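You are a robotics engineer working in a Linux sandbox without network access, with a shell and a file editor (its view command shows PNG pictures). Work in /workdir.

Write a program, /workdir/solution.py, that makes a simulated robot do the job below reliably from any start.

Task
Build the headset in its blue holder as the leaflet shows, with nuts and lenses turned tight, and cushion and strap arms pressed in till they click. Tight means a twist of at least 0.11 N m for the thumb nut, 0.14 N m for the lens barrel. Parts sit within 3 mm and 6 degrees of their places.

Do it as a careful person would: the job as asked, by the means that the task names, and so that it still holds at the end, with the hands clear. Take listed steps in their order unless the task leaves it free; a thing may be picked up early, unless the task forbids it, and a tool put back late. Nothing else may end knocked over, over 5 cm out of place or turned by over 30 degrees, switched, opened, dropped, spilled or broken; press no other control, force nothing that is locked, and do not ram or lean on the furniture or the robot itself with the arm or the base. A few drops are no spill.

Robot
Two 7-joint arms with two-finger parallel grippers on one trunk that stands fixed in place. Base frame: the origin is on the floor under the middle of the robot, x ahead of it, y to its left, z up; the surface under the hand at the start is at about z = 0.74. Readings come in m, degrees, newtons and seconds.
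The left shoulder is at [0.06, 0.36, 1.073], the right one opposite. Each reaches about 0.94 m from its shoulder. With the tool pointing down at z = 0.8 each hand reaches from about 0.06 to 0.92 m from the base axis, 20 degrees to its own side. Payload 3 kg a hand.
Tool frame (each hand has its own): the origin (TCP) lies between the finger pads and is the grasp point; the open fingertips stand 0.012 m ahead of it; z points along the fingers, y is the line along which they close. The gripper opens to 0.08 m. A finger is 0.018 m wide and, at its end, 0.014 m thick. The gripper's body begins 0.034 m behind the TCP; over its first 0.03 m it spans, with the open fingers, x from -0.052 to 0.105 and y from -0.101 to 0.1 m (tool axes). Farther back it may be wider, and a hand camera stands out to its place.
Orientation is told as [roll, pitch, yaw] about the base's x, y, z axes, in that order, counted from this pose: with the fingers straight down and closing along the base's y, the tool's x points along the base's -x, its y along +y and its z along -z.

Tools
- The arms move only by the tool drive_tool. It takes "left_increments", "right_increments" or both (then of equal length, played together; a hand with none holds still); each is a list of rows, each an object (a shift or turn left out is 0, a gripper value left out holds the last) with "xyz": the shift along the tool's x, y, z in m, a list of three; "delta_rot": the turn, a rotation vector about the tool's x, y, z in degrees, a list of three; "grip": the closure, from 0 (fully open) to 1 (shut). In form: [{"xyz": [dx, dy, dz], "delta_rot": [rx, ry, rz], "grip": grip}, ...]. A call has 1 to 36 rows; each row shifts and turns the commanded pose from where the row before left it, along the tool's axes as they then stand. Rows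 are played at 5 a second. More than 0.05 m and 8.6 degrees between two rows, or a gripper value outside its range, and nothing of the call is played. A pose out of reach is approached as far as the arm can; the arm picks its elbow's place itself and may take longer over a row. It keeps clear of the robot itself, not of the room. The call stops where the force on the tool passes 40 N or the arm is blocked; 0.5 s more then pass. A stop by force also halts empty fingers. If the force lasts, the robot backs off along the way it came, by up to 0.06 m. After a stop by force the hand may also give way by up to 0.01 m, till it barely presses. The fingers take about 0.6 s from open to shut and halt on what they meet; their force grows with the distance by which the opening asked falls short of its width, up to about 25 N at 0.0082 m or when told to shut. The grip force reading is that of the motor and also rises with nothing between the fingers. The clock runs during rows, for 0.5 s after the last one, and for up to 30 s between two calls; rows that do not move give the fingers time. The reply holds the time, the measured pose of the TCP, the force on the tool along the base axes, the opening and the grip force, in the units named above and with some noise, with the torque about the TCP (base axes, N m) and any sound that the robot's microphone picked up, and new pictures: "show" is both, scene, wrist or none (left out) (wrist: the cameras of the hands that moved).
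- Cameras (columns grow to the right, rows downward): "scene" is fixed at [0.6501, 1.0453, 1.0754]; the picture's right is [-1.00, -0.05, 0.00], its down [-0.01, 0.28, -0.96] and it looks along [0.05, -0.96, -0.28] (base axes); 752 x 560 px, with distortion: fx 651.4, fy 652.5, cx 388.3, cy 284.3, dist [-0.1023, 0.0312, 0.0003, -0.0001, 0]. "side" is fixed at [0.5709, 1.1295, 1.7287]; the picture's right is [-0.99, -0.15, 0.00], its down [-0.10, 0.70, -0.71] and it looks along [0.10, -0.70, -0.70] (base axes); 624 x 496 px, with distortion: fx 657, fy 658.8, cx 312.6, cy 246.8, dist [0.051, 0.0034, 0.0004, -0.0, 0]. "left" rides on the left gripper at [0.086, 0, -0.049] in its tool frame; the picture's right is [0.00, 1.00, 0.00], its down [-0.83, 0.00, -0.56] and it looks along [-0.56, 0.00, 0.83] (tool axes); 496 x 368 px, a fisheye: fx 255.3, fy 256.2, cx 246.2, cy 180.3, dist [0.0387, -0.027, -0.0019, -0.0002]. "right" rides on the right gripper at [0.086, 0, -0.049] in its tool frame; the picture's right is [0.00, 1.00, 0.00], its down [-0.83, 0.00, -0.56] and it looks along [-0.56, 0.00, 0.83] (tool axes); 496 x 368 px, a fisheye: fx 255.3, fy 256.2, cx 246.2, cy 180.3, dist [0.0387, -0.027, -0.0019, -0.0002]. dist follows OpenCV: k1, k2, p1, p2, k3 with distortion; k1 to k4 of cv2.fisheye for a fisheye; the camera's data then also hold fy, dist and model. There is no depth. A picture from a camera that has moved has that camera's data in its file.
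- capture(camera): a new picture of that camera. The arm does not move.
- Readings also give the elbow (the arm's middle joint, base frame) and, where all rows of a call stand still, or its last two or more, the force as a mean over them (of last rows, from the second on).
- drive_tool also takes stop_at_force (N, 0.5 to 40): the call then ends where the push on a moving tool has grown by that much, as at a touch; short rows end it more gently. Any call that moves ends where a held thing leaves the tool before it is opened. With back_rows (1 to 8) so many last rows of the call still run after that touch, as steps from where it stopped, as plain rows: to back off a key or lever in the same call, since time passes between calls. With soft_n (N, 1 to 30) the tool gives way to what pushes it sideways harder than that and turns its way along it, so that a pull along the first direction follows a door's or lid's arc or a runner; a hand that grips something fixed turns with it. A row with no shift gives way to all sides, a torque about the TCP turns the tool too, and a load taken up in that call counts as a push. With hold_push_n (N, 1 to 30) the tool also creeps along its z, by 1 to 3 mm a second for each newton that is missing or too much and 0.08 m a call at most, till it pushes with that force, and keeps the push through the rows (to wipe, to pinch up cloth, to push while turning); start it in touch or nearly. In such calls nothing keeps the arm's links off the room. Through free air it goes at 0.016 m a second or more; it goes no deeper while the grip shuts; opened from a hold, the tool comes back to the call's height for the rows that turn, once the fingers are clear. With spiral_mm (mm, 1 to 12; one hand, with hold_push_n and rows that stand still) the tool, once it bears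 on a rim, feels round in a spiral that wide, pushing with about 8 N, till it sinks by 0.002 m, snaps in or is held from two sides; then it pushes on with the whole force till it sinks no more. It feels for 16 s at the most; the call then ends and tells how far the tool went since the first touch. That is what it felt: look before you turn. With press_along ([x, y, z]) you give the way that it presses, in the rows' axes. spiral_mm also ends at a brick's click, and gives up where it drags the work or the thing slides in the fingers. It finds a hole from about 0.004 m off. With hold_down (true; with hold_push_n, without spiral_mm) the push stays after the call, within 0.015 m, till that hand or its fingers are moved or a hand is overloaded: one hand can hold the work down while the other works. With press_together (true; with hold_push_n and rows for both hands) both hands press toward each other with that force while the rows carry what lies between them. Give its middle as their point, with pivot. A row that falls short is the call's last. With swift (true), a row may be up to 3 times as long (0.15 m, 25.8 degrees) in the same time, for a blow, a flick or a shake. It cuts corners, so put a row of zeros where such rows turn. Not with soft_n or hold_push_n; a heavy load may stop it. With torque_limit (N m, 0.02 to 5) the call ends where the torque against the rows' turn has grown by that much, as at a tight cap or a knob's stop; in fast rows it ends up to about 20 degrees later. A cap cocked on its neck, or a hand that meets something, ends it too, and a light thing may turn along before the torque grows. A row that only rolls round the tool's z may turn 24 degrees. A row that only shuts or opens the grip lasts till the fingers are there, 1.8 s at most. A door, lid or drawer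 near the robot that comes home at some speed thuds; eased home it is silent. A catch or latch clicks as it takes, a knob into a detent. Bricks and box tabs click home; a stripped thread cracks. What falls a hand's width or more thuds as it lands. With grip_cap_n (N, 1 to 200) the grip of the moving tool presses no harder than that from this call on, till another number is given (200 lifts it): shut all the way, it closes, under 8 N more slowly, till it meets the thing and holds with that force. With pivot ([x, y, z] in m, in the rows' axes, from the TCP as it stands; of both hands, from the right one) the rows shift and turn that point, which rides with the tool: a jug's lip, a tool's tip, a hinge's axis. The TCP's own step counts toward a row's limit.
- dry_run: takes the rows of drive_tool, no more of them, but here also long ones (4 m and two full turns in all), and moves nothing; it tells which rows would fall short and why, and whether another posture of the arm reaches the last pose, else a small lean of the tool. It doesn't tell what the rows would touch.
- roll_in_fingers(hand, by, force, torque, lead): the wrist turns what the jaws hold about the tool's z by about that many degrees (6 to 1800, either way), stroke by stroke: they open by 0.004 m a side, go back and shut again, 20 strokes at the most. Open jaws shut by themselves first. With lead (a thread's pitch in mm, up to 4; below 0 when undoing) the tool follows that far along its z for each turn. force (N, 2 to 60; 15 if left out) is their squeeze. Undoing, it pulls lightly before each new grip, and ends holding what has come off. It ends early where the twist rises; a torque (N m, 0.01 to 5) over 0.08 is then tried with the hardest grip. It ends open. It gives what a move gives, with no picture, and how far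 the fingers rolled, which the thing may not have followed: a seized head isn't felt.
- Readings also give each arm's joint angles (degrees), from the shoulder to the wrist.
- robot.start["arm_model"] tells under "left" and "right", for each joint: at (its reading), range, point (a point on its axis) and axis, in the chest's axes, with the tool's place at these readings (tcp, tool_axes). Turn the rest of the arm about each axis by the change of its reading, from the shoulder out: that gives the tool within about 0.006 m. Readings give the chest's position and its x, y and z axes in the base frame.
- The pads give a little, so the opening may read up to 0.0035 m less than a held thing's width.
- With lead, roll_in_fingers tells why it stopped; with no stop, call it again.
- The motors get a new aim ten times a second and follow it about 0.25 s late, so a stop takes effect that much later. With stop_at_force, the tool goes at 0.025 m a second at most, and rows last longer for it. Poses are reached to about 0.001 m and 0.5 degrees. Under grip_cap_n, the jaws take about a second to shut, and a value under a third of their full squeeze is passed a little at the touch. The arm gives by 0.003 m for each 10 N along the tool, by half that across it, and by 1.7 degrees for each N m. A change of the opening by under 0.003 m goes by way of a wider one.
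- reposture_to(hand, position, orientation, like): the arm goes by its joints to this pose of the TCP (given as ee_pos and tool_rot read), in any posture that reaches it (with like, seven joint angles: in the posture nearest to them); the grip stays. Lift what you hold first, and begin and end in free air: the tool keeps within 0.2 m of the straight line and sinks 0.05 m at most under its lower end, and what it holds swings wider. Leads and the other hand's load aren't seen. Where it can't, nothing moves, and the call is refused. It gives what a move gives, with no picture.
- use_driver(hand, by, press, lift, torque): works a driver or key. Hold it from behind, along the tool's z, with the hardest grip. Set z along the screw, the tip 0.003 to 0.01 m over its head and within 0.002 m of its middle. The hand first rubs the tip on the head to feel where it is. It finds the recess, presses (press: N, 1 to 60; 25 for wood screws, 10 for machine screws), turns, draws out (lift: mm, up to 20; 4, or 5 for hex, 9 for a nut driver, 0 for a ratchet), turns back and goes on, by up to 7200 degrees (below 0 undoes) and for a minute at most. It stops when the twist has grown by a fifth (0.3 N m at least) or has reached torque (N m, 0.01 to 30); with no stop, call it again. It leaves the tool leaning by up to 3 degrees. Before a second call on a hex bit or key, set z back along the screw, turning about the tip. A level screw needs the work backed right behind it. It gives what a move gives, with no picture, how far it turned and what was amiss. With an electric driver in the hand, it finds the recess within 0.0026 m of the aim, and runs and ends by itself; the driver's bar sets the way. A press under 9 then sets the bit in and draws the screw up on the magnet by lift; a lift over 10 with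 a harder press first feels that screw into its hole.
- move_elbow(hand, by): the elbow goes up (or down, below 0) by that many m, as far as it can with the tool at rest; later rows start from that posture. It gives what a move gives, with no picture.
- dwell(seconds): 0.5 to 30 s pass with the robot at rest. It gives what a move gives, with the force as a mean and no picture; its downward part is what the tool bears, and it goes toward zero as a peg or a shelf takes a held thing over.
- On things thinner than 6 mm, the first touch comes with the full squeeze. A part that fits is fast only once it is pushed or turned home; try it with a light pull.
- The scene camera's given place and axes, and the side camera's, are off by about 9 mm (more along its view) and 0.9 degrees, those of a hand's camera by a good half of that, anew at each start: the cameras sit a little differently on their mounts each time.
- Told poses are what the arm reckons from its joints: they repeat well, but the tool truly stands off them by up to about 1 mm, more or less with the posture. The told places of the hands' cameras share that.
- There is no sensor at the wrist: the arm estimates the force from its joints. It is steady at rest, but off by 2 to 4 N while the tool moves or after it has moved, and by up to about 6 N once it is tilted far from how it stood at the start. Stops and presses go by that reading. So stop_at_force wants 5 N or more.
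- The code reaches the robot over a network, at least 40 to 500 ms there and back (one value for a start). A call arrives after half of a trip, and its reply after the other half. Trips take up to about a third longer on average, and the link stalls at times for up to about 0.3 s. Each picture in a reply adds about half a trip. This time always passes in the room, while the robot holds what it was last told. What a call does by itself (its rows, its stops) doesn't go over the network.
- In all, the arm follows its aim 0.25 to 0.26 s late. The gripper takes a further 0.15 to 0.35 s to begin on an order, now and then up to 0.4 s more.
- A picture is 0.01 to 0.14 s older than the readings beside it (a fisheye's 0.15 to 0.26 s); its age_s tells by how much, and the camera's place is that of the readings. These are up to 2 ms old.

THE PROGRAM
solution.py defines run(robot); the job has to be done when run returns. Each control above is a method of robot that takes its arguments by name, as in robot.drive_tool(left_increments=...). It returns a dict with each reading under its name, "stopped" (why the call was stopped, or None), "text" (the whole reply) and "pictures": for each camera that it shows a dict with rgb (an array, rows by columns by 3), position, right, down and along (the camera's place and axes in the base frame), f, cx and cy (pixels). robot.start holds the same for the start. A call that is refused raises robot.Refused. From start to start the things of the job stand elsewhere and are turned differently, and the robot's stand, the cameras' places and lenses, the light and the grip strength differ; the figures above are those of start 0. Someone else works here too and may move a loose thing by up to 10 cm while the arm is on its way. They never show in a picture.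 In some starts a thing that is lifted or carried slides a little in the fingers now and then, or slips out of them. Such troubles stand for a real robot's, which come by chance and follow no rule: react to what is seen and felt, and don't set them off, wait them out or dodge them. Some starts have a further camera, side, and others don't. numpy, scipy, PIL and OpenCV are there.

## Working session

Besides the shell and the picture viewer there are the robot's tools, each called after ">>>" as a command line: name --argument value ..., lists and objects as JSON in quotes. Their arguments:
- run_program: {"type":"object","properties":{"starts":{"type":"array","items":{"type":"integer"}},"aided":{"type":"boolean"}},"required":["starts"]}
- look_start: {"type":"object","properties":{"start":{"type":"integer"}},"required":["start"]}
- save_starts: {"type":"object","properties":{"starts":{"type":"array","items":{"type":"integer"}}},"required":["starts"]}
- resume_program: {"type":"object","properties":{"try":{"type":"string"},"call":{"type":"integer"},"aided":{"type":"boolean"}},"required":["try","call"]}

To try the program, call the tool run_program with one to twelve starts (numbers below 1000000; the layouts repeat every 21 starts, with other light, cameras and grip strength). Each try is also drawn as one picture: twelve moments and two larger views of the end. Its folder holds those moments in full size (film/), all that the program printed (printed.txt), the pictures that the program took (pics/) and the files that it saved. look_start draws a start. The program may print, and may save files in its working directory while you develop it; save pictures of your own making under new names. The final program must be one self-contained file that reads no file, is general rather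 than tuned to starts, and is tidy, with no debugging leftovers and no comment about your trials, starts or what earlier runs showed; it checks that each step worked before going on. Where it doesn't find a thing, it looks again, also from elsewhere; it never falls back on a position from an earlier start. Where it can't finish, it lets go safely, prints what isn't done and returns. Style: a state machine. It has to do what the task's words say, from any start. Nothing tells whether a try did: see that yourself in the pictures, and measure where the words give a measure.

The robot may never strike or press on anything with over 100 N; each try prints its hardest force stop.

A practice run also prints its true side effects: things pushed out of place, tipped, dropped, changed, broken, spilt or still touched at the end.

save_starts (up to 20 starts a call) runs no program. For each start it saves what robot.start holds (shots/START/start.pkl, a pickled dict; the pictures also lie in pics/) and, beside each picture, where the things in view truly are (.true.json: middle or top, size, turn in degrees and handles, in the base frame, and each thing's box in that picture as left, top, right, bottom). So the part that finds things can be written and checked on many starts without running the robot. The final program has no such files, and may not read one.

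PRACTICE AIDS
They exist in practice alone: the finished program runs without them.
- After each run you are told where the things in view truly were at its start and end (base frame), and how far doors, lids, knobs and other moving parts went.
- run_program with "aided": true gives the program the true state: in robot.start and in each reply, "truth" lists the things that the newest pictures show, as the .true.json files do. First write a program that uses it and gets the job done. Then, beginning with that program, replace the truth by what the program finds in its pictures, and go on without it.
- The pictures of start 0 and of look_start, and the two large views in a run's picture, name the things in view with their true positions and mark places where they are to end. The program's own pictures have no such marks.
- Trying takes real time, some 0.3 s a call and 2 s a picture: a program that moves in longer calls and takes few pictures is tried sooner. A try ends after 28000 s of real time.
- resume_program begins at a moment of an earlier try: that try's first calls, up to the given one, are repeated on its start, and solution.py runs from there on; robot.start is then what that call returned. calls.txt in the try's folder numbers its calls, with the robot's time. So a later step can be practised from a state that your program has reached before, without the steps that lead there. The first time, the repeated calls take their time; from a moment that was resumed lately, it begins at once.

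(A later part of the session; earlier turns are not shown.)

```bash
cd /workdir; ls; wc -l src/*.py dev/sol.py; cat dev/build.sh; cat dev/try.sh; cat solution.py
```

```text
dev
pics
runs
shots
solution.py
src
src_031
src_035
start0
v
    12 src/00_head.py
    92 src/10_geometry.py
   169 src/20_shape.py
   232 src/30_models.py
   167 src/35_parts.py
   386 src/40_vision.py
   220 src/50_arm.py
   191 src/60_planning.py
   584 src/70_job.py
  2068 dev/sol.py
  4121 total
#!/bin/bash
cd /workdir; python3 - <<'P'
import glob
parts=[open(f).read().strip('\n') for f in sorted(glob.glob('src/*.py'))]
open('/workdir/dev/sol.py','w').write('\n\n\n'.join(parts)+'\n')
P
#!/bin/bash
# try.sh 'resume' 'until expr' [patch module]
cd /workdir; dev/build.sh
cat > solution.py <<P
import sys; sys.path.insert(0,'/workdir/dev')
import harness
${3:+import $3}
def run(robot): harness.main(robot,resume=${1:-None},until=lambda job,state:${2:-False},patch=${3:+$3.patch or }None)
P
import sys; sys.path.insert(0,'/workdir/dev')
import harness
import p8
def run(robot): harness.main(robot,resume=None,until=lambda job,state:False,patch=p8.patch or None)
```

```bash
cd /workdir; cat src/70_job.py
```

```text
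# ---------------------------------------------------------------- the job

FOUND, LIKELY = 0.3, 0.17
MOVED = 130.0
TOUCH = 8.0
STAYED, SLID, SWUNG = (0.3, 0.3, 0.3, 0.3, 0.4, 0.3), (0.7, 0.3, 3.5, 0.5, 2.5, 0.5), (1.5, 0.3, 3.5, 0.5, 11, 0.5)
NUDGES = 1.3 * np.array([(0, 0, 0), (1, 0, 0), (-1, 0, 0), (0, -1, 0), (0, 1, 0),
                         (1, -1, 0), (-1, -1, 0), (1, 1, 0), (-1, 1, 0)])
SEATED, ASKEW = (0.7, 0.7, 0.5, 0.3, 0.3, 0.7), (1.5, 1.5, 2.5, 2.0, 2.0, 2.0)
FACING_ROBOT = (-120, -60)
OUTLOOKS = (630, 420), (845, 350), (600, 140)


class Stuck(Exception):
    """The job can't go on."""


class Job:
    """The state machine: each state is a method that returns the next state."""

    def __init__(self, robot):
        readings = dict(robot.start)
        self.arms = [Arm(robot, hand, readings) for hand in ('left', 'right')]
        self.places = leaflet_places()
        self.loose = [Part(place.kind) for place in self.places]
        self.holder_shape, self.cover_shape = holder_shape(), cover_shape()
        self.leaflet_shape, self.stand_shape, self.brink_shape = leaflet_shape(), stand_shape(), brink_shape()
        self.holder = self.stand = None
        self.views = [arm.view(readings['pictures'][arm.hand]) for arm in self.arms if arm.hand in readings['pictures']]
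        self.place = self.part = self.plan = self.held = None
        self.tries = collections.Counter()

    def step(self, state):
        """Runs a state and gives the next one."""
        try:
            return state()
        except Dropped:
            return self.recover
        except Blocked:
            return self.back_off if self.plan else self.give_up
        except Stuck as why:
            print(f'Giving up: {why}.')
            return self.give_up

    def count(self, what, most):
        """Counts a try at the present place, and gives up after too many."""
        self.tries[what] += 1
        if self.tries[what] > most:
            raise Stuck(f'too many tries to {what} the {self.place.name}')
        return self.tries[what]

    # What is where.

    def assembly(self, upto=None):
        """The holder with the parts fitted so far, or with those that come before a place."""
        places = self.places[:self.places.index(upto)] if upto else [p for p in self.places if p.filled]
        return [(self.holder_shape, self.holder)] + [(p.kind.shape, self.holder @ p.seat) for p in places]

    def things(self, without=None, upto=None):
        things = [(part.kind.shape, part.pose) for part in self.loose if part is not without and part.pose is not None]
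        if self.stand is not None:
            things.append((self.stand_shape, self.stand))
        return things + ([(self.brink_shape, self.holder)] + self.assembly(upto) if self.holder is not None else [])

    def note_parts(self, views, kinds, low=BENCH_LOW, high=BENCH_HIGH, least=FOUND):
        """Takes the best sightings between two corners of the bench as the places of loose parts."""
        seen = []
        for kind in kinds:
            wanted, sure = sum(part.kind is kind for part in self.loose), []
            for view in views:
                for merit, pose in sightings(view, kind.shape, BENCH_Z, low, high, wanted + 2) if len(sure) < wanted else ():
                    seen.append((merit, kind, levelled(pose, BENCH_Z)))
                    if merit > 0.5 and all(distance(pose, other) > 14 for other in sure):
                        sure.append(pose)
        unmatched = list(self.loose)
        for merit, kind, pose in sorted(seen, key=lambda sight: -sight[0]):
            gaps = {part: 15 if part.pose is None else distance(part.pose, pose) for part in unmatched if part.kind is kind}
            part = min(gaps, key=gaps.get, default=None)
            if part and gaps[part] < MOVED and merit > (least if gaps[part] <= 15 else 0.45):
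                if room(apply(pose, [(0, 0, 1)]), self.things(part)) > 3:
                    part.pose = pose
                    unmatched.remove(part)

    def sight_assembly(self, view, others):
        """Corrects the headset's pose, which has some play in the holder, by its outermost parts."""
        housing = next(index for index, place in enumerate(self.places) if place.name == 'visor housing')
        things = [(self.cover_shape, self.holder)] + self.assembly()[1:]
        fit = align(view, things[housing + 1:] or things, self.holder, (1.2, 1.2, 0.5, 0.08, 0.08, 0.5), others)
        holder = levelled(fit.change @ self.holder, BENCH_Z)
        if fit.count > 180 and fit.support > (0.3 if distance(holder, self.holder) < 1.5 else 0.42):
            self.plan = self.plan._replace(goal=holder @ inverse(self.holder) @ self.plan.goal)
            self.holder = holder

    def sight_load(self, view):
        """Corrects how the part sits in the fingers, where it may have slid."""
        shape, pose = self.part.kind.shape, view.tool @ self.held
        across = unit(np.cross(view.tool[:3, 1], UP))
        about = frame(np.stack([across, view.tool[:3, 1], np.cross(across, view.tool[:3, 1])], 1), view.tool[:3, 3])
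        stayed, slid, swung = (align(view, [(shape, pose)], about, sigma, self.assembly()) for sigma in (STAYED, SLID, SWUNG))
        fit = slid if slid.support > stayed.support + (0.06 if self.short_of_seat() > 1.3 else 0.12) else stayed
        fit = swung if swung.support > fit.support + 0.1 else fit
        self.held = inverse(view.tool) @ fit.change @ pose

    def sight_both(self):
        view = self.plan.arm.look()
        self.sight_load(view)
        self.sight_assembly(view, [(self.part.kind.shape, view.tool @ self.held)])

    # Getting about.

    def clear_way(self, arm, goal, opening):
        """The poses that lead over all things toward a goal. A load is kept low, so that it can't fall far."""
        start, loaded = arm.pose, self.held is not None
        things = self.things(self.part if loaded else None)
        points, radii = gripper_balls(round(opening))
        if loaded:
            load = apply(self.held, solid_points(self.part.kind.shape))
            points, radii = np.r_[points, load], np.r_[radii, np.zeros(len(load))]
        floor = BENCH_Z + (14 if distance(start, goal) < 60 else 26 if loaded else 65)

        def lowest(pose):
            there = apply(pose, points)
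            least = floor - there[:, 2].min()
            for lift in (least if loaded else max(least, 0)) + np.arange(0, 260, 6):
                if room(there + [0, 0, lift], things, radii, 10) > 9:
                    break
            return pose[2, 3] + lift

        way = arm.arc(start, goal, 3)
        heights = np.array([lowest(pose) for pose in way])
        heights[[0, -1]] = np.maximum(heights[[0, -1]], [start[2, 3], goal[2, 3]])
        heights = np.minimum(np.maximum.accumulate(heights), np.maximum.accumulate(heights[::-1])[::-1])
        return [raised(pose, z - pose[2, 3]) for pose, z in zip(way[::3], ndimage.maximum_filter1d(heights, 7)[::3])]

    def travel(self, arm, goal, opening=None, afresh=False):
        """Goes up, across and down to a pose."""
        start, way = arm.pose, self.clear_way(arm, goal, max(arm.width, opening or 0))
        rise = straight(start, way[0], 18) + way[:1] if distance(start, way[0]) > 1 else []
        across = [pose for a, b in itertools.pairwise(way) for pose in straight(a, b, 45 if self.held is None else 25, 8.2)]
        sink = way[-1:] + straight(way[-1], goal, 18) if distance(way[-1], goal) > 0.1 else []
        grips = {len(rise): opening} if opening is not None and abs(opening - arm.width) > 3 else None
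        stopped = arm.follow(rise + across + (sink + [goal] if self.held is None else []), grips)
        if arm.tangled and not afresh:
            arm.untangle()
            return self.travel(arm, goal, opening, True)
        arm.settle()
        if sink and self.held is not None and not stopped:
            stopped = arm.move(goal, 5, stop_at_force=1.5 * TOUCH)
        if stopped and distance(arm.pose, goal) > 8:
            raise Blocked()

    def make_way(self, arm):
        """Sends the other arm to rest."""
        for other in self.arms:
            if other is not arm and distance(other.pose, other.rest) > 20:
                self.travel(other, other.rest)

    def look_at(self, arm, target, yaw, gap, tilts=(15, 0, -15, 30, -30)):
        """A view of a point from a side and a distance that the arm can manage, or None."""
        for farther, tilt in itertools.product((0, 60, 120), tilts):
            pose = arm.viewpoint(np.array(target, float), yaw, tilt, gap + farther)
            if strain(arm, pose, 0) < 1 and gripper_room(pose, WIDEST, self.things(), 21) > 20:
                with contextlib.suppress(Blocked):
                    self.make_way(arm)
                    self.travel(arm, pose, WIDEST)
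                    return arm.look()
                arm.rise(30)
        return None

    def overlook(self, arm, yaw):
        """Views of an arm's half of the bench."""
        middle = 0 if self.holder is None else self.holder[1, 3]
        return list(filter(None, (self.look_at(arm, (x, middle + arm.side * y, BENCH_Z), yaw, 300) for x, y in OUTLOOKS)))

    # The states that find things.

    def find_holder(self):
        views = self.views
        for arm in self.arms + [None]:
            seen = [sight for view in views for sight in
                    sightings(view, self.holder_shape, BENCH_Z, count=1, sigma=(4, 4, 4, 0.5, 0.5, 3))]
            merit, pose = max(seen, key=lambda sight: sight.merit, default=(0, None))
            if merit > FOUND:
                self.holder = levelled(pose, BENCH_Z)
                for each in self.arms:
                    each.covers = self.assembly()
                return self.survey
            views = self.overlook(arm, 0) if arm else []
        raise Stuck('the holder was not found')

    def survey(self):
        """Learns how each camera sits from views of the holder, and finds the parts."""
        wide, close = [], []
        for arm in self.arms[::-1]:
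            outlooks, views = self.overlook(arm, 0), []
            for gaps in (220, 160), (160, 220):
                views += filter(None, (self.look_at(arm, self.holder[:3, 3], arm.side * yaw, gap)
                                       for yaw, gap in zip((0, 50, -20, -65, -185, -130), itertools.cycle(gaps))))
                if (holder := calibrate(arm, views, self.holder_shape, self.holder)) is not None:
                    break
            else:
                raise Stuck(f'the {arm.hand} camera does not show the holder well enough')
            self.holder = holder
            for view in outlooks:
                view.remount(arm.mount)
            wide, close = wide + outlooks, close + views
        self.views = []
        self.note_parts(wide + close, dict.fromkeys(part.kind for part in self.loose))
        return self.find_leaflet

    def find_leaflet(self):
        """Finds the leaflet, which the hands have to keep clear of."""
        behind = self.holder @ placed(0, 190)
        low, high = behind[:2, 3] - [100, 250], behind[:2, 3] + [120, 250]
        for arm, yaw in itertools.product(self.arms, (0, 180)):
            view = self.look_at(arm, behind[:3, 3] + [0, 0, 50], yaw, 380, (-10, -25) if yaw == 0 else (50, 40))
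            seen = sightings(view, self.leaflet_shape, BENCH_Z, low, high, 2, yaws=FACING_ROBOT) if view else []
            if seen and seen[0].merit > FOUND:
                self.stand = seen[0].pose @ LEAN
                return self.choose
        self.stand = behind @ LEAN
        return self.choose

    def search(self):
        """Looks over the whole bench for a part that the next place needs."""
        kind = self.place.kind
        least = FOUND if self.count('find', 4) == 1 else LIKELY
        for yaw, arm in itertools.product((0, 180), self.arms):
            self.note_parts(self.overlook(arm, yaw), [kind], least=least)
            for part in self.loose:
                if part.kind is kind and part.pose is not None:
                    self.part = part
                    return self.examine
        return self.choose

    def relocate(self):
        """Looks from farther off whether the part lies near where it was last seen."""
        arm, part, was = self.plan.arm, self.part, self.part.pose
        spot, part.pose = was[:2, 3], None
        view = self.look_at(arm, (*spot, BENCH_Z), arm.twist(arm.pose)[0], 240) or arm.look()
        self.note_parts([view], dict.fromkeys(other.kind for other in self.loose), spot - MOVED, spot + MOVED)
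        if part.pose is not None and on_bench(was) and self.count('relocate', 20) % 2:
            return self.choose
        part.pose = was if part.pose is None else part.pose
        return self.examine

    def examine(self):
        """Looks from all round, far and then near, how the part has come to lie."""
        part, kind, others = self.part, self.part.kind, self.things(self.part)
        spot = apply(levelled(part.pose, BENCH_Z), kind.shape.middle)
        arm = min(self.arms, key=lambda arm: math.dist(arm.shoulder, spot))
        for gap, tilts, spins, reach in ((240, (15, 0, 30), kind.spins[:1], MOVED),
                                         (110 + kind.shape.radius, (-10, 5, 20), kind.spins, 15)):
            views = (self.look_at(arm, spot, yaw - arm.side * 45, gap, tilts) for yaw in (0, 100, -100, 50, -50, 140, -140))
            views = Views(itertools.islice(filter(None, views), 3)) or Views([arm.look()])
            merit, part.pose = tumbled_sighting(views, kind.shape, spins, spot, reach, others)
            spot = apply(part.pose, kind.shape.middle)
        if merit < FOUND:
            part.pose = None
        elif kind.badge and not part.tipped:
            part.face_down = align(views, [(kind.badge, part.pose)], part.pose, SEATED, others).support < FOUND
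        return self.choose

    # The states that move a part.

    def choose(self):
        """Settles which part moves next, and how."""
        place = next((place for place in self.places if not place.filled), None)
        if place is None:
            return self.finish
        if place is not self.place:
            self.place, self.tries = place, collections.Counter()
        self.count('fetch', 24)
        if any(self.plan_ahead(part) for part in self.loose):
            return self.approach
        parts = [part for part in self.loose if part.kind is place.kind and part.pose is not None]
        if not parts:
            return self.search
        parts = [part for part in parts if not on_bench(part.pose)] or parts
        plans = [(plan_move(self.arms, part, self.holder @ part.seat(place), self.things(part)), part) for part in parts]
        plans = [(plan, part) for plan, part in plans if plan]
        if plans:
            self.plan, self.part = min(plans, key=lambda option: option[0].cost + 2 * (not option[0].final))
            return self.approach
        raise Stuck(f'no hand can take the {place.kind.name}')

    def plan_ahead(self, part):
        """Plans to move a part away now if the growing headset would keep the hands from it."""
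        if part.pose is None or part.kind is self.place.kind or distance(part.pose, self.holder) > 230:
            return False
        place = [place for place in self.places if place.kind is part.kind][-1]
        if within_grasp(self.arms, part, self.assembly(place)):
            return False
        things = self.things(part)
        holds = pick_holds(self.arms, part, things)
        plan = staged_plan(self.arms, holds, part, self.holder @ part.seat(place), things, self.things(part, place))
        if plan:
            self.plan, self.part = plan, part
        return plan is not None

    def approach(self):
        """Brings the open hand over the part and looks whether it still lies there."""
        arm, part = self.plan.arm, self.part
        self.make_way(arm)
        self.travel(arm, drawn_back(part.pose @ self.plan.grasp.pose, LOOK_HEIGHT), self.plan.opening)
        view, shape, was, others = arm.look(), part.kind.shape, part.pose, self.things(part)
        near, far = (align(view, [(shape, was)], was, lying(shape, was, doubt), others) for doubt in (1.5, 6.0))
        fit = far if near.support < 0.6 and far.support > near.support + 0.08 else near
        pose = fit.change @ was
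        if fit.support < 0.55 and fit.support * view.colour_match(shape, pose, others, not on_bench(was)) < LIKELY:
            part.distrust(self.plan.grasp)
            return self.relocate
        part.pose = levelled(pose, BENCH_Z) if on_bench(was) else pose
        return self.pick if distance(was, pose) < 4 else self.choose

    def pick(self):
        """Takes the part and measures how it sits in the fingers."""
        arm, part, grasp = self.plan.arm, self.part, self.plan.grasp
        tool = part.pose @ grasp.pose
        arm.move(drawn_back(tool, 22))
        arm.move(tool, 4, stop_at_force=TOUCH)
        if arm.pose[2, 3] < tool[2, 3] + 2:
            arm.set_opening(0)
            if -(4 if grasp.firm else 20) < arm.width - grasp.width < 2 and arm.width > 1:
                doubt = (0.8, 0.8, 0.15, 0.1, 0.1, 2) if grasp.firm else (8, 8, 0.15, 0.1, 0.1, 15)
                doubt = doubt if on_bench(part.pose) else TUMBLED
                merit, pose = sighting(arm.look(), part.kind.shape, part.pose, doubt, self.things(part))
                self.held, arm.load_width = inverse(arm.pose) @ (pose if merit > 0.12 else part.pose), arm.width
                return self.carry if self.plan.final else self.set_down
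            arm.set_opening(self.plan.opening)
        part.distrust(grasp)
        arm.rise(LOOK_HEIGHT)
        return self.relocate

    def let_go(self):
        """Stops pushing, so that the fingers won't sink beside the part, and opens them."""
        arm = self.plan.arm
        arm.move(raised(arm.pose, 0.2))
        self.part.pose, self.held = arm.pose @ self.held, None
        opening = max(arm.width, self.plan.grasp.width) + RELEASE_GAP
        roomy = gripper_room(raised(arm.pose, 1), opening + RELEASE_GAP, self.things(self.part)) > 1
        arm.set_opening(opening + RELEASE_GAP * roomy)

    def set_down(self):
        """Lays the part on the free spot."""
        arm = self.plan.arm
        tool = self.plan.goal @ inverse(self.held)
        self.travel(arm, raised(tool, 18))
        arm.move(raised(tool, -1), 3, stop_at_force=TOUCH)
        self.let_go()
        arm.rise(LOOK_HEIGHT)
        if self.plan.grasp.landing is not None:
            return self.examine
        self.part.pose = levelled(self.part.pose, BENCH_Z)
        self.part.moves += 1
        return self.choose

    def put_back(self):
        """Takes the part in the fingers to a free spot."""
        arm, part = self.plan.arm, self.part
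        hold = Hold(0.0, arm, self.plan.grasp, self.plan.opening)
        plan = plan_to_spot([hold], part.kind, arm.pose[:2, 3] - [150, 0], self.things(part))
        if plan is None:
            raise Stuck(f'there is no room to lay the {part.kind.name} down')
        self.plan = plan
        return self.set_down

    def carry(self):
        """Brings the part over its seat. A big one would hide the headset, so it halts beside it for a look."""
        arm, kind = self.plan.arm, self.part.kind
        if kind.shape.radius > 50:
            self.travel(arm, shifted(self.over_seat(kind.hover + 30), -90 * self.holder[:3, 1]))
            self.sight_both()
            if self.ill_held():
                return self.put_back
        self.travel(arm, self.over_seat(kind.hover + 8))
        return self.insert

    # The states that fit a part.

    def over_seat(self, height):
        """The tool's pose that holds the part at a height over its seat."""
        return raised(self.plan.goal @ inverse(self.held), height)

    def short_of_seat(self):
        """How far the part in the fingers stands over where it should bear."""
        return (self.plan.arm.pose @ self.held)[2, 3] - self.plan.goal[2, 3] - self.part.kind.proud

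    def ill_held(self):
        """Whether the part has turned or slid in the fingers too far to be fitted."""
        arm, kind = self.plan.arm, self.part.kind
        return (tilt_of(self.held @ self.plan.grasp.pose) > (4.5 if kind.thread else 8)
                or gripper_room(self.over_seat(kind.proud), arm.width, self.assembly()) < -1.5)

    def lower(self, tool):
        """Lowers the part until it bears; where it catches, eases it in with small circles."""
        arm, proud, before = self.plan.arm, self.part.kind.proud, math.inf
        arm.move(raised(tool, -2), 2, stop_at_force=TOUCH)
        while 1.3 < (short := self.short_of_seat()) < before - 1:
            pressed, before = raised(tool, proud + short - 2), short
            ring = [shifted(pressed, [radius * math.cos(angle), radius * math.sin(angle), 0])
                    for radius, angle in zip(np.linspace(0.6, 2.0, 15), np.arange(15) * np.pi / 3)]
            arm.follow(ring + [pressed], stop_at_force=2.5 * TOUCH)
            tool = shifted(tool, (arm.pose - tool)[:3, 3] * [1, 1, 0])
            arm.move(raised(tool, proud + self.short_of_seat() + 0.5))
            arm.move(raised(tool, -2), 2, stop_at_force=TOUCH)

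    def takes_both_studs(self, tool):
        """Lowers a part that rocks in the fingers just past the studs' tips, and looks if it stays level."""
        arm = self.plan.arm
        arm.move(raised(tool, self.part.kind.hover - 7), 1.5, stop_at_force=TOUCH)
        self.sight_load(arm.look())
        return tilt_of(arm.pose @ self.held) < 1.5 and self.short_of_seat() < self.part.kind.hover - 5

    def insert(self):
        """Lines the part up with its seat by sight and lowers it in; each new try aims a little aside."""
        arm, kind = self.plan.arm, self.part.kind
        tries = self.count('insert', 3 * len(NUDGES)) % len(NUDGES)
        arm.settle()
        self.sight_both()
        if self.ill_held():
            return self.put_back
        tool = shifted(self.over_seat(0), NUDGES[tries - 1] @ self.holder[:3, :3].T)
        arm.move(raised(tool, kind.hover))
        arm.clicked = False
        if not kind.rocks or self.takes_both_studs(tool):
            self.lower(tool)
            self.sight_both()
            if 1.3 < self.short_of_seat() < 6:
                self.lower(self.over_seat(0))
        if self.short_of_seat() > 1.8:
            arm.move(raised(arm.pose, tool[2, 3] + kind.hover + 8 - arm.pose[2, 3]), 4)
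            if tries:
                return self.insert if tries % 5 else self.carry
            self.part.distrust(self.plan.grasp)
            return self.put_back
        if kind.proud:
            return self.screw if kind.thread else self.click
        self.let_go()
        return self.inspect

    def height_on_thread(self, expected):
        """How far the part is seen to stand over its seat."""
        goal = self.plan.goal
        fit = align(self.plan.arm.look(), [(self.part.kind.shape, raised(goal, expected))], goal,
                    (0.5, 0.5, 1.5, 0.05, 0.05, 0.01), self.assembly())
        return expected + apply(fit.change, goal[:3, 3])[2] - goal[2, 3]

    def stroke_range(self):
        """The pose where a stroke begins on the seated part, and the stroke's angle."""
        tool = raised(self.plan.goal @ self.plan.grasp.pose, 1.0)
        back, forth = free_roll(self.plan.arm, tool, self.plan.grasp.width, self.assembly())
        return tool @ placed(yaw=back), forth - back

    def screw(self):
        """Starts the part on its thread."""
        arm, thread = self.plan.arm, self.part.kind.thread
        start, angle = self.stroke_range()
        ahead = angle - arm.twist(start)[0] + arm.twist(arm.pose)[0]
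        arm.move(raised(arm.pose, -0.5))
        self.part.pose, self.held, arm.load_width = self.plan.goal, None, None
        arm.drive(rolls(min(ahead, 0.7 * thread.angle)))
        return self.run_down if thread.angle > 2 * angle else self.tighten

    def run_down(self):
        """Runs the part down a long thread with light strokes of the wrist, and ends with a firm one."""
        arm, kind = self.plan.arm, self.part.kind
        loose, light = self.plan.grasp.width + RELEASE_GAP, self.plan.grasp.width - 2
        start, angle = self.stroke_range()
        advance, height = kind.proud * angle / kind.thread.angle, kind.proud
        for _ in range(4):
            count, was = max(2, round(height / advance)), height
            for _ in range(count):
                height = max(0, height - advance)
                arm.stroke(raised(start, max(0, height - 1)), loose, angle, light)
            height = self.height_on_thread(height)
            if height < 0.4 or height > was - count * advance / 3:
                break
        arm.stroke(start, loose, angle, 0)
        return self.tighten

    def tighten(self):
        """Turns the part on until the wrist feels the twist that it needs."""
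        arm, thread, loose = self.plan.arm, self.part.kind.thread, self.plan.grasp.width + RELEASE_GAP
        start, angle = self.stroke_range()
        if self.count('tighten', 16) % 4 == 0 and thread.angle > 2 * angle:
            arm.stroke(start, loose, angle, 0)
        arm.stroke(start @ placed(yaw=max(0, angle - 75) / 2), loose)
        reply = arm.call('roll_in_fingers', hand=arm.hand, by=55, force=25, torque=thread.torque)
        return self.inspect if 'rose to the torque' in reply['text'] else self.tighten

    def click(self):
        """Presses the part in with the grip until it clicks."""
        arm = self.plan.arm
        if not arm.clicked:
            resting = arm.aim
            arm.move(raised(resting, -8), 2)
            arm.move(resting, 4)
        self.let_go()
        return self.inspect if arm.clicked else self.press

    def press(self):
        """Presses on the part from above with the fingertips."""
        tries = self.count('press in', 3)
        self.plan.arm.rise(40)
        self.part.pose = self.plan.goal
        ways = [(strain(arm, self.holder @ way.pose, 25) + way.cost + (arm is not self.plan.arm), arm, way)
                for arm in self.arms for way in self.place.presses]
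        _, arm, way = min(ways, key=lambda option: option[0])
        tool = self.holder @ way.pose
        self.plan = self.plan._replace(arm=arm)
        self.make_way(arm)
        self.travel(arm, raised(tool, 20), way.width)
        arm.set_opening(way.width)
        arm.clicked = False
        arm.move(raised(tool, -14), 2, stop_at_force=15 + 6 * tries)
        return self.inspect if arm.clicked else self.press

    def inspect(self):
        """Looks whether the part sits in its place, if need be from more sides; else it is loose again."""
        arm, part, shape = self.plan.arm, self.part, self.part.kind.shape
        arm.rise(40)
        yaw = arm.twist(arm.pose)[0]
        for turned in 0, 50, -50:
            view = turned and self.look_at(arm, self.plan.goal[:3, 3], yaw + turned, 140) or arm.look()
            self.sight_assembly(view, [(shape, self.plan.goal)])
            goal, others = self.plan.goal, self.assembly()
            seated, askew = (align(view, [(shape, goal)], goal, sigma, others) for sigma in (SEATED, ASKEW))
            points = apply(goal, solid_points(shape))
            off = (apply(askew.change, points) - points)[:, 2].max()
            if not part.kind.proud and off > 2.5 and askew.support > max(0.5, seated.support + 0.12):
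                self.count('seat', 4)
                part.pose = askew.change @ goal
                return self.choose
            colours = 1 if part.kind.proud else view.colour_match(shape, goal, others, fitted=True)
            if seated.support > 0.65 or seated.support * colours > LIKELY:
                self.place.filled = True
                self.loose.remove(part)
                return self.choose
        return self.examine

    # The states after a mishap, and the last ones.

    def recover(self):
        """Goes on after the part has slipped out of the fingers."""
        arm = self.plan.arm
        self.part.pose, self.held = arm.pose @ self.held, None
        arm.rise(30)
        return self.examine

    def back_off(self):
        """Goes on after an arm was stopped on its way."""
        self.count('reach', 6)
        for arm in self.arms:
            if distance(arm.pose, arm.rest) > 20:
                arm.rise(40)
        if self.part in self.loose:
            self.part.distrust(self.plan.grasp)
        return self.choose if self.held is None else self.put_back

    def give_up(self):
        """Lays down what a hand holds, and opens the fingers."""
        with contextlib.suppress(Blocked, Dropped, Stuck):
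            if self.held is not None:
                self.put_back()
                self.set_down()
            elif self.plan:
                self.plan.arm.set_opening(self.plan.opening)
        return self.finish

    def finish(self):
        """Takes the hands clear and tells what isn't done."""
        for arm in self.arms:
            with contextlib.suppress(Blocked, Dropped):
                self.travel(arm, arm.rest)
        missing = [place.name for place in self.places if not place.filled]
        print('Not fitted: ' + ', '.join(missing) + '.' if missing else 'The headset is built.')


def run(robot):
    job = Job(robot)
    state = job.find_holder
    while state:
        state = job.step(state)
```

```bash
cd /workdir; cat src/00_head.py src/35_parts.py src/50_arm.py
```

```text
import collections
import contextlib
import functools
import itertools
import math

import cv2
import numpy as np
from scipy import ndimage, optimize, spatial, special
from scipy.spatial.transform import Rotation
from scipy.stats import qmc

# ---------------------------------------------------------------- the parts and their places

DOWN = np.diag([-1.0, 1.0, -1.0])
FINGER_TIP, FINGER_HALF = 12.0, 9.0
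TILTS = (-20, -10, 0, 10, 20, 30, 40, 50)
ON_FOOT, ON_SIDE, ON_BACK = (0, 0, 0), (0, 90, 0), (0, 180, 0)
OTHER_FACE = frame(turn([180, 0, 0]), [0, 0, 11.2])

# The tool's pose in a part's frame, the width between the pads, what speaks against the grasp, and
# whether it is firm enough to fit the part with or only serves to move it. One for a part that has
# tipped over has a landing: the pose on the bench in which to let go, so that the part falls back.
Grasp = collections.namedtuple('Grasp', 'pose width cost firm landing', defaults=[None])
# How many degrees a thread takes to come home, and the twist in N m that proves it tight.
Thread = collections.namedtuple('Thread', 'angle torque')


def pinches(spots, yaws, width, floors, tilts=TILTS, best_tilt=15, cost=0.0, firm=True):
    """Grasps across a part at each spot, closing direction, fingertip height and lean of the tool."""
    grasps = []
    for (u, v), yaw, floor, tilt in itertools.product(spots, yaws, floors, tilts):
        c, s = math.cos(math.radians(tilt)), math.sin(math.radians(tilt))
        tool = frame(turn([0, tilt, 0]) @ DOWN, [3 * s, 0, floor + FINGER_TIP * c + FINGER_HALF * abs(s)])
        extra = abs(tilt - best_tilt) / 30 + 0.15 * (floor - floors[0])
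        grasps.append(Grasp(placed(u, v, 0, yaw) @ tool, width, cost + extra, firm))
    return grasps


def skewed(yaws, width, floor):
    """Grasps across a flat part that close at a slant to its sides, for when nothing else has room."""
    grasps = []
    for skew in -30, -15, 15, 30:
        slant = math.radians(abs(skew))
        grasps += pinches([(0, 0)], [yaw + skew for yaw in yaws], (width + 2 * FINGER_HALF * math.sin(slant)) / math.cos(slant),
                          (floor,), (0, 20, 40, 50), cost=4 + abs(skew) / 5, firm=False)
    return grasps


def righting(shape, width, yaws):
    """Grasps that tip a part from its side onto its foot, and from its back onto its side."""
    grasps = []
    for spin, (side, tilt) in itertools.product((90, 180), ((0, 45), (180, -25))):
        lies, landing = resting(shape, [0, spin, 0]), resting(shape, [0, spin - 70, 0])
        floor = max(1.5, apply(lies, shape.middle)[2] - 8)
        for grasp, yaw in itertools.product(pinches([(2.5, 0)], (side,), width, (floor, floor + 3), (tilt,), tilt), yaws):
            pose = placed(yaw=yaw) @ inverse(lies) @ grasp.pose
            grasps.append(Grasp(pose, width, 2 * grasp.cost + spin / 30, False, landing @ placed(yaw=-yaw)))
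    return grasps


def toppling(shape):
    """Grasps that lay a long part over when it stands on its edge."""
    return [Grasp(inverse(resting(shape, [90, 0, 0])) @ grasp.pose, grasp.width, grasp.cost, False, resting(shape, [61, 0, 0]))
            for grasp in pinches(grid(10, 0, 60, 0, 3, 1), (0, 180), shape.height, (16,), (0,))]


def round_grasps(shape, width, floor):
    """Grasps of a round part from every side. Only an upright tool can screw it in."""
    yaws = range(0, 360, 15)
    return (pinches([(0, 0)], yaws, width, (floor,), (0,), 0)
            + pinches([(0, 0)], yaws, width, (floor,), (20, 30, 40, 50), 0, firm=False) + righting(shape, width, yaws))


class Kind:
    """What parts of one sort share.

    hover is how far over its seat such a part is lined up, and proud how far over its seat it comes
    to bear before it is screwed or clicked home. One that rocks tips in the fingers at a light touch.
    spins are the ways it can lie after a fall. If it is alike on both faces, a badge tells the right one.
    """

    def __init__(self, name, shape, grasps, hover, proud=0.0, thread=None, rocks=False, spins=(ON_FOOT,), badge=None):
        self.name, self.shape, self.grasps = name, shape, grasps
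        self.hover, self.proud, self.thread, self.rocks = hover, proud, thread, rocks
        self.spins, self.badge = spins, badge


class Place:
    """A place in the headset: the kind of part it takes, and its seat in the headset's frame.

    presses are the ways to set the fingertips on a part that has to click home there.
    """

    def __init__(self, name, kind, seat, presses=()):
        self.name, self.kind, self.seat, self.presses = name, kind, seat, presses
        self.filled = False


class Part:
    """A part that isn't fitted yet: where it was last seen, and the grasps that it may be taken with."""

    def __init__(self, kind):
        self.kind, self.pose, self.grasps = kind, None, kind.grasps
        self.moves, self.face_down = 0, False

    def seat(self, place):
        return place.seat @ OTHER_FACE if self.face_down else place.seat

    @property
    def tipped(self):
        return tilt_of(self.pose) > 60

    def fit_grasps(self):
        return [grasp for grasp in self.grasps if (grasp.landing is not None) == self.tipped]

    def distrust(self, failed):
        """Counts a failure against a grasp and those that are much like it."""
        def alike(grasp):
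            return distance(grasp.pose, failed.pose) < 8 and grasp.pose[:3, 1] @ failed.pose[:3, 1] > 0.95

        self.grasps = [grasp._replace(cost=grasp.cost + 2 * alike(grasp)) for grasp in self.grasps]


def leaflet_places():
    """The places of the headset in the order of the leaflet."""
    middle, lengthwise, crosswise = [(0, 0)], (90, 270), (0, 180)
    square = lengthwise + crosswise
    any_way = ON_FOOT, ON_SIDE, ON_BACK
    camera = Kind('camera module', camera_shape(),
                  pinches(middle, square, 16, (6, 8, 11)) + skewed(square, 16, 6) + righting(camera_shape(), 16, square),
                  14, spins=any_way)
    board = Kind('main board', board_shape(),
                 pinches(middle, lengthwise, 16, (4.5, 6)) + pinches(middle, crosswise, 32, (6.5,), cost=2.0, firm=False), 49)
    battery = Kind('battery', battery_shape(),
                   pinches([(-11, 0), (11, 0)], crosswise, 36, (4.7,), cost=0.2)
                   + pinches(middle, crosswise, 36, (4.7,)) + pinches(middle, lengthwise, 48, (4.7,))
                   + skewed(crosswise, 36, 2.5), 9)
    fan = Kind('fan', fan_shape(),
               pinches([(-11, 0), (11, 0)], crosswise, 40, (4.7,), cost=0.3)
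               + pinches([(0, -11), (0, 11)], lengthwise, 40, (4.7,), cost=0.3)
               + pinches(middle, square, 40, (4.7,)) + skewed(square, 40, 2.5), 9)
    carrier = Kind('screen carrier', carrier_shape(),
                   pinches(middle, crosswise, 56, (6.5,))
                   + pinches([(-20, 0), (20, 0)], crosswise, 56, (8,), cost=2.0, firm=False)
                   + pinches([(-45, 0), (45, 0), (-70, 0), (70, 0)], crosswise, 56, (7,), cost=4.0, firm=False)
                   + pinches(middle, lengthwise, 19, (14.8,), cost=5.0, firm=False), 47, rocks=True)
    screen = Kind('eye screen', screen_shape(), pinches(middle, square, 44, (4.5,)) + skewed(square, 44, 2.5), 9)
    housing = Kind('visor housing', housing_shape(),
                   pinches([(0, EYE[1])], lengthwise, 25, (21.5,), best_tilt=0)
                   + pinches([(0, 46.5), (-45, -46.5), (45, -46.5)], crosswise, 3, (27.5,), best_tilt=0, cost=5.0, firm=False)
                   + pinches([(-98, 0), (98, 0)], lengthwise, 18, (27.5,), best_tilt=0, cost=6.0, firm=False), 24)
    nut = Kind('thumb nut', nut_shape(), round_grasps(nut_shape(), 16, 9.4), 17, 5.0, Thread(2250, 0.135), spins=any_way)
    lens = Kind('lens barrel', lens_shape(), round_grasps(lens_shape(), 49, 11), 14, 2.0, Thread(90, 0.25), spins=any_way)
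    cushion = Kind('face cushion', cushion_shape(),
                   pinches([(0, 41)], crosswise, 13, (15, 20), best_tilt=0)
                   + pinches([(-85, 0), (85, 0)], lengthwise, 13, (35,), best_tilt=0, cost=2.0), 24, 1.2)
    strap = Kind('strap arm', strap_shape(),
                 pinches([(20, 0), (30, 0), (40, 0)], (0,), 24.5, (2,), (40, 45, 50), best_tilt=45)
                 + pinches([(5, 0), (-12, 0), (22, 0)], crosswise, 24.5, (3, 7.2), (0, 20), 0, firm=False)
                 + pinches([(-30, 0), (37, 0), (50, 0)], crosswise, 24.5, (3, 7.2), (0, 20, 40), 0, 1.5, False)
                 + pinches([(-50, 0)], crosswise, 18, (3,), (0, 20, 40), 0, 3.0, False) + toppling(strap_shape()),
                 26, 1.5, spins=(ON_FOOT, (90, 0, 0)), badge=grille_shape())

    sides = (('left', -1), ('right', 1))
    standing = frame(turn([0, -90, 0]), [-SOCKET + 5.6, 0, 91.5])
    return [
        *(Place(f'{name} camera module', camera, placed(side * POCKET[0], POCKET[1], 12)) for name, side in sides),
        Place('main board', board, placed(0, PLATE, 15.4)),
        Place('fan', fan, placed(BAY, PLATE, 17.9)),
        Place('battery', battery, placed(-BAY, PLATE, 17.6)),
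        Place('screen carrier', carrier, placed(0, PLATE, 17.6)),
        *(Place(f'{name} eye screen', screen, placed(side * EYE[0], EYE[1], 32.3)) for name, side in sides),
        Place('visor housing', housing, placed(0, 0, 21.4)),
        *(Place(f'{name} thumb nut', nut, placed(side * STUD, 0, 47.5)) for name, side in sides),
        *(Place(f'{name} lens barrel', lens, placed(side * EYE[0], EYE[1], 45.9)) for name, side in sides),
        Place('face cushion', cushion, placed(0, 0, 50.7), pinches(middle, (38, 142, 218, 322), 80, (89,), (0, 10, 20), 0)),
        *(Place(f'{name} strap arm', strap, placed(yaw=90 + 90 * side) @ standing,
                pinches([(side * SOCKET, 0)], square, 0, (150,), (0, 10, 20), 0)) for name, side in sides)]
# ---------------------------------------------------------------- the arms

MOUNT = frame(np.stack([(0, 1, 0), unit(np.array([-0.8267, 0, -0.5626])), unit(np.array([-0.5626, 0, 0.8267]))], 1),
              [86, 0, -49])
WRIST = 207.0
WIDEST = 80.0
STILL = {'xyz': [0, 0, 0]}
RESTING_JOINTS = [-29, 12, 0, 108, 0, 60, -29]


class Dropped(Exception):
    """The part has left the fingers."""


class Blocked(Exception):
    """An arm did not get where it was sent, or its order was refused."""


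def swing_and_twist(pose):
    """A tool's attitude as the lean of its axis from straight down, and the turn before that lean."""
    axis = np.cross([0, 0, -1.0], pose[:3, 2])
    swing = unit(axis) * math.degrees(math.atan2(np.linalg.norm(axis), -pose[2, 2]))
    return swing, yaw_of(turn(swing).T @ pose[:3, :3] @ DOWN)


def attitude(swing, twist):
    return turn(swing) @ turn([0, 0, twist]) @ DOWN


def closure(opening):
    return float(np.clip(1 - opening / WIDEST, 0, 1))


def straight(start, end, step, turn_step=6.0):
    """Poses along the straight way between two poses, without the first."""
    spin = turn_of(start[:3, :3].T @ end[:3, :3])
    count = max(1, math.ceil(distance(start, end) / step), math.ceil(np.linalg.norm(spin) / turn_step))
    return [frame(start[:3, :3] @ turn(spin * s), start[:3, 3] * (1 - s) + end[:3, 3] * s)
            for s in np.arange(1, count + 1) / count]


def row_between(start, end):
    step = six_of(inverse(start) @ end)
    return {'xyz': (step[:3] / 1000).tolist(), 'delta_rot': step[3:].tolist()}


def rolls(angle):
    """Rows that roll a tool about its own axis and let it come to rest."""
    count = math.ceil(abs(angle) / 23.5)
    return [{'delta_rot': [0, 0, angle / count]} for _ in range(count)] + [STILL]


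class Arm:
    """One arm with its gripper and camera. Both arms share the newest readings.

    The joints stick and slip by a few tenths of a millimetre. So rows count from the aim, the
    pose that the arm is held to, which follows the readings only in part.
    """

    def __init__(self, robot, hand, readings):
        self.robot, self.hand, self.readings = robot, hand, readings
        self.side = 1 if hand == 'left' else -1
        self.shoulder = np.array(readings['chest position']) * 1000 + [60, self.side * 360, 0]
        self.rest = frame(DOWN, [600, self.side * 660, 1020])
        self.mount, self.covers = MOUNT, ()
        self.aim = self.pose
        self.clicked = False
        self.load_width = None

    @property
    def pose(self):
        axes = Rotation.from_euler('xyz', self.readings[self.hand + '_tool_rot'], degrees=True).as_matrix()
        return frame(axes @ DOWN, np.array(self.readings[self.hand + '_ee_pos']) * 1000)

    @property
    def width(self):
        return self.readings[self.hand + '_width'] * 1000

    @property
    def tangled(self):
        """Whether the shoulder has swung round toward the end of its range."""
        return abs(self.readings[self.hand + '_joint angles'][0]) > 100

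    def spare_reach(self, pose):
        """How much farther the wrist could be from the shoulder."""
        way = self.shoulder - apply(pose, [0, 0, -WRIST])
        along = way @ pose[:3, 2]
        return 719 - math.hypot(along, math.sqrt(max(way @ way - along * along, 0)) - 88)

    def twist(self, pose):
        """The tool's turn about its axis, and how far that is from the middle of the wrist's range."""
        x, y, _ = apply(pose, [0, 0, -WRIST]) - self.shoulder
        middle = math.degrees(math.atan2(y, x)) - self.side * 45
        off = wrap(swing_and_twist(pose)[1] - middle)
        return middle + off, off

    def spare_twist(self, pose):
        return 164 - abs(self.twist(pose)[1])

    def arc(self, start, end, finer):
        """Poses from one pose to another, so many to a row, that keep the wrist in its range and on a straight way."""
        swings = np.array([swing_and_twist(pose)[0] for pose in (start, end)])
        twists = np.array([self.twist(pose)[0] for pose in (start, end)])
        wrists = np.array([apply(pose, [0, 0, -WRIST]) for pose in (start, end)])
        turning = abs(twists[1] - twists[0]) + np.linalg.norm(swings[1] - swings[0])
        count = max(1, math.ceil((distance(start, end) + 1.5 * np.linalg.norm(swings[1] - swings[0])) / 35),
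                    math.ceil(turning / 7.5))
        poses = []
        for s in np.linspace(0, 1, finer * count + 1):
            mix = np.array([1 - s, s])
            axes = attitude(mix @ swings, mix @ twists)
            x, y, _ = mix @ wrists + WRIST * axes[:, 2]
            poses.append(frame(axes, [x, y, mix @ [start[2, 3], end[2, 3]]]))
        return poses

    def call(self, control, **arguments):
        try:
            reply = getattr(self.robot, control)(**arguments)
        except self.robot.Refused as refusal:
            raise Blocked() from refusal
        self.readings.update(reply)
        self.clicked |= 'snap' in reply['text'] or 'click' in reply['text']
        self.aim = self.pose
        return reply

    def drive(self, rows, **options):
        """Plays rows; tells why they stopped short, or None."""
        for first in range(0, len(rows), 36):
            aim = self.aim
            reply = self.call('drive_tool', **{self.hand + '_increments': rows[first:first + 36]}, **options)
            if self.load_width is not None and (self.width < self.load_width - 7 or 'left the' in str(reply['stopped'])):
                self.load_width = None
                raise Dropped()
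            if reply['stopped'] or 'out of reach' in reply['text']:
                return reply['stopped'] or 'out of reach'
            for row in rows[first:first + 36]:
                aim = aim @ motion(np.r_[np.array(row.get('xyz', NOWHERE)) * 1000, row.get('delta_rot', NOWHERE)])
            error = six_of(inverse(aim) @ self.pose)
            self.aim = aim @ motion(0.4 * error) if np.abs(error).max() < 1.3 else aim
        return None

    def settle(self):
        """Takes the drift of a long way out of the aim. The tool has to be in free air."""
        error = six_of(inverse(self.aim) @ self.pose)
        self.aim = self.aim @ motion(error - np.clip(error, -0.5, 0.5))

    def follow(self, poses, grips=None, **options):
        """Goes through the poses, with new openings at some."""
        rows = [row_between(a, b) for a, b in itertools.pairwise([self.aim] + poses)] + [dict(STILL)]
        for index, opening in (grips or {}).items():
            rows[index]['grip'] = closure(opening)
        return self.drive(rows, **options)

    def move(self, pose, step=15.0, **options):
        return self.follow(straight(self.aim, pose, step), **options)

    def rise(self, height):
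        """Goes straight up, and toward the shoulder where the arm is too short for that."""
        pose = raised(self.pose, height)
        inward = unit((self.shoulder - pose[:3, 3]) * [1, 1, 0])
        return self.move(shifted(pose, inward * max(0, 3 - self.spare_reach(pose))))

    def untangle(self):
        """Goes up, and by the joints into the posture of rest."""
        self.rise(self.rest[2, 3] - self.pose[2, 3])
        self.call('reposture_to', hand=self.hand, position=(self.rest[:3, 3] / 1000).tolist(), orientation=[0, 0, 0],
                  like=RESTING_JOINTS)

    def set_opening(self, opening):
        self.load_width = None
        self.drive([{'grip': closure(opening)}, STILL])

    def stroke(self, start, opening, angle=0.0, squeeze=None):
        """Opens and winds back to a pose on the same axis; then grips and rolls forward by an angle."""
        self.load_width = None
        wind = self.twist(self.aim)[0] - self.twist(start)[0]
        rows = [{'grip': closure(opening)}, row_between(self.aim, start @ placed(yaw=-wind))] + rolls(wind)
        if angle:
            rows += [{'grip': closure(squeeze)}, STILL] + rolls(angle)
        return self.drive(rows)

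    def view(self, picture):
        told = Rotation.from_matrix(np.stack([picture[axis] for axis in ('right', 'down', 'along')], 1))
        return View(picture, frame(told.as_matrix() @ MOUNT[:3, :3].T, self.pose[:3, 3]), self.mount, self.width, self.covers)

    def look(self):
        return self.view(self.robot.capture(camera=self.hand)['pictures'][self.hand])

    def viewpoint(self, target, yaw, tilt, gap):
        """The tool's pose that has the target in the middle of the picture, a gap from the camera."""
        axes = turn([0, 0, yaw]) @ turn([0, tilt, 0]) @ DOWN
        return frame(axes, target - axes @ apply(MOUNT, [0, 0, gap]))


def calibrate(arm, views, shape, guess):
    """Sets the camera's true mount from views of one thing on the bench; gives that thing's pose, or None."""
    pose, doubt = guess, np.array([8, 8, 8, 0.6, 0.6, 2])
    wobble = np.diag(np.array([0.3, 0.3, 0.3, 0.06, 0.06, 0.06]) ** 2)
    for share in 1, 0.6, 0.35, 0.15, 0.15:
        seen = []
        for view in views:
            view.remount(arm.mount)
            fit = max((align(view, [(shape, pose)], pose, doubt * k) for k in {share, 0.15}), key=lambda fit: fit.support)
            if fit.support > (0.3 if share > 0.5 else 0.5):
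                weight = np.linalg.inv(np.linalg.inv(fit.information + 1e-3 * np.eye(6)) + wobble) * fit.support ** 2 * 2
                seen.append((view.tool, inverse(view.camera) @ fit.change @ pose, np.linalg.cholesky(weight).T))
        if len(seen) < 3 and share < 0.5:
            return None
        level = levelled(pose, BENCH_Z)

        def errors(x):
            mount, back = MOUNT @ motion(x[:6]), inverse(level @ motion(x[6:]))
            return np.concatenate([root @ six_of(back @ tool @ mount @ there) for tool, there, root in seen]
                                  + [x / [6, 6, 10, 0.7, 0.7, 0.7, 20, 20, 0.4, 0.08, 0.08, 5]])

        x = optimize.least_squares(errors, np.zeros(12), loss='soft_l1', f_scale=2.0).x
        arm.mount, pose = MOUNT @ motion(x[:6]), level @ motion(x[6:])
    for view in views:
        view.remount(arm.mount)
    return levelled(pose, BENCH_Z)
```

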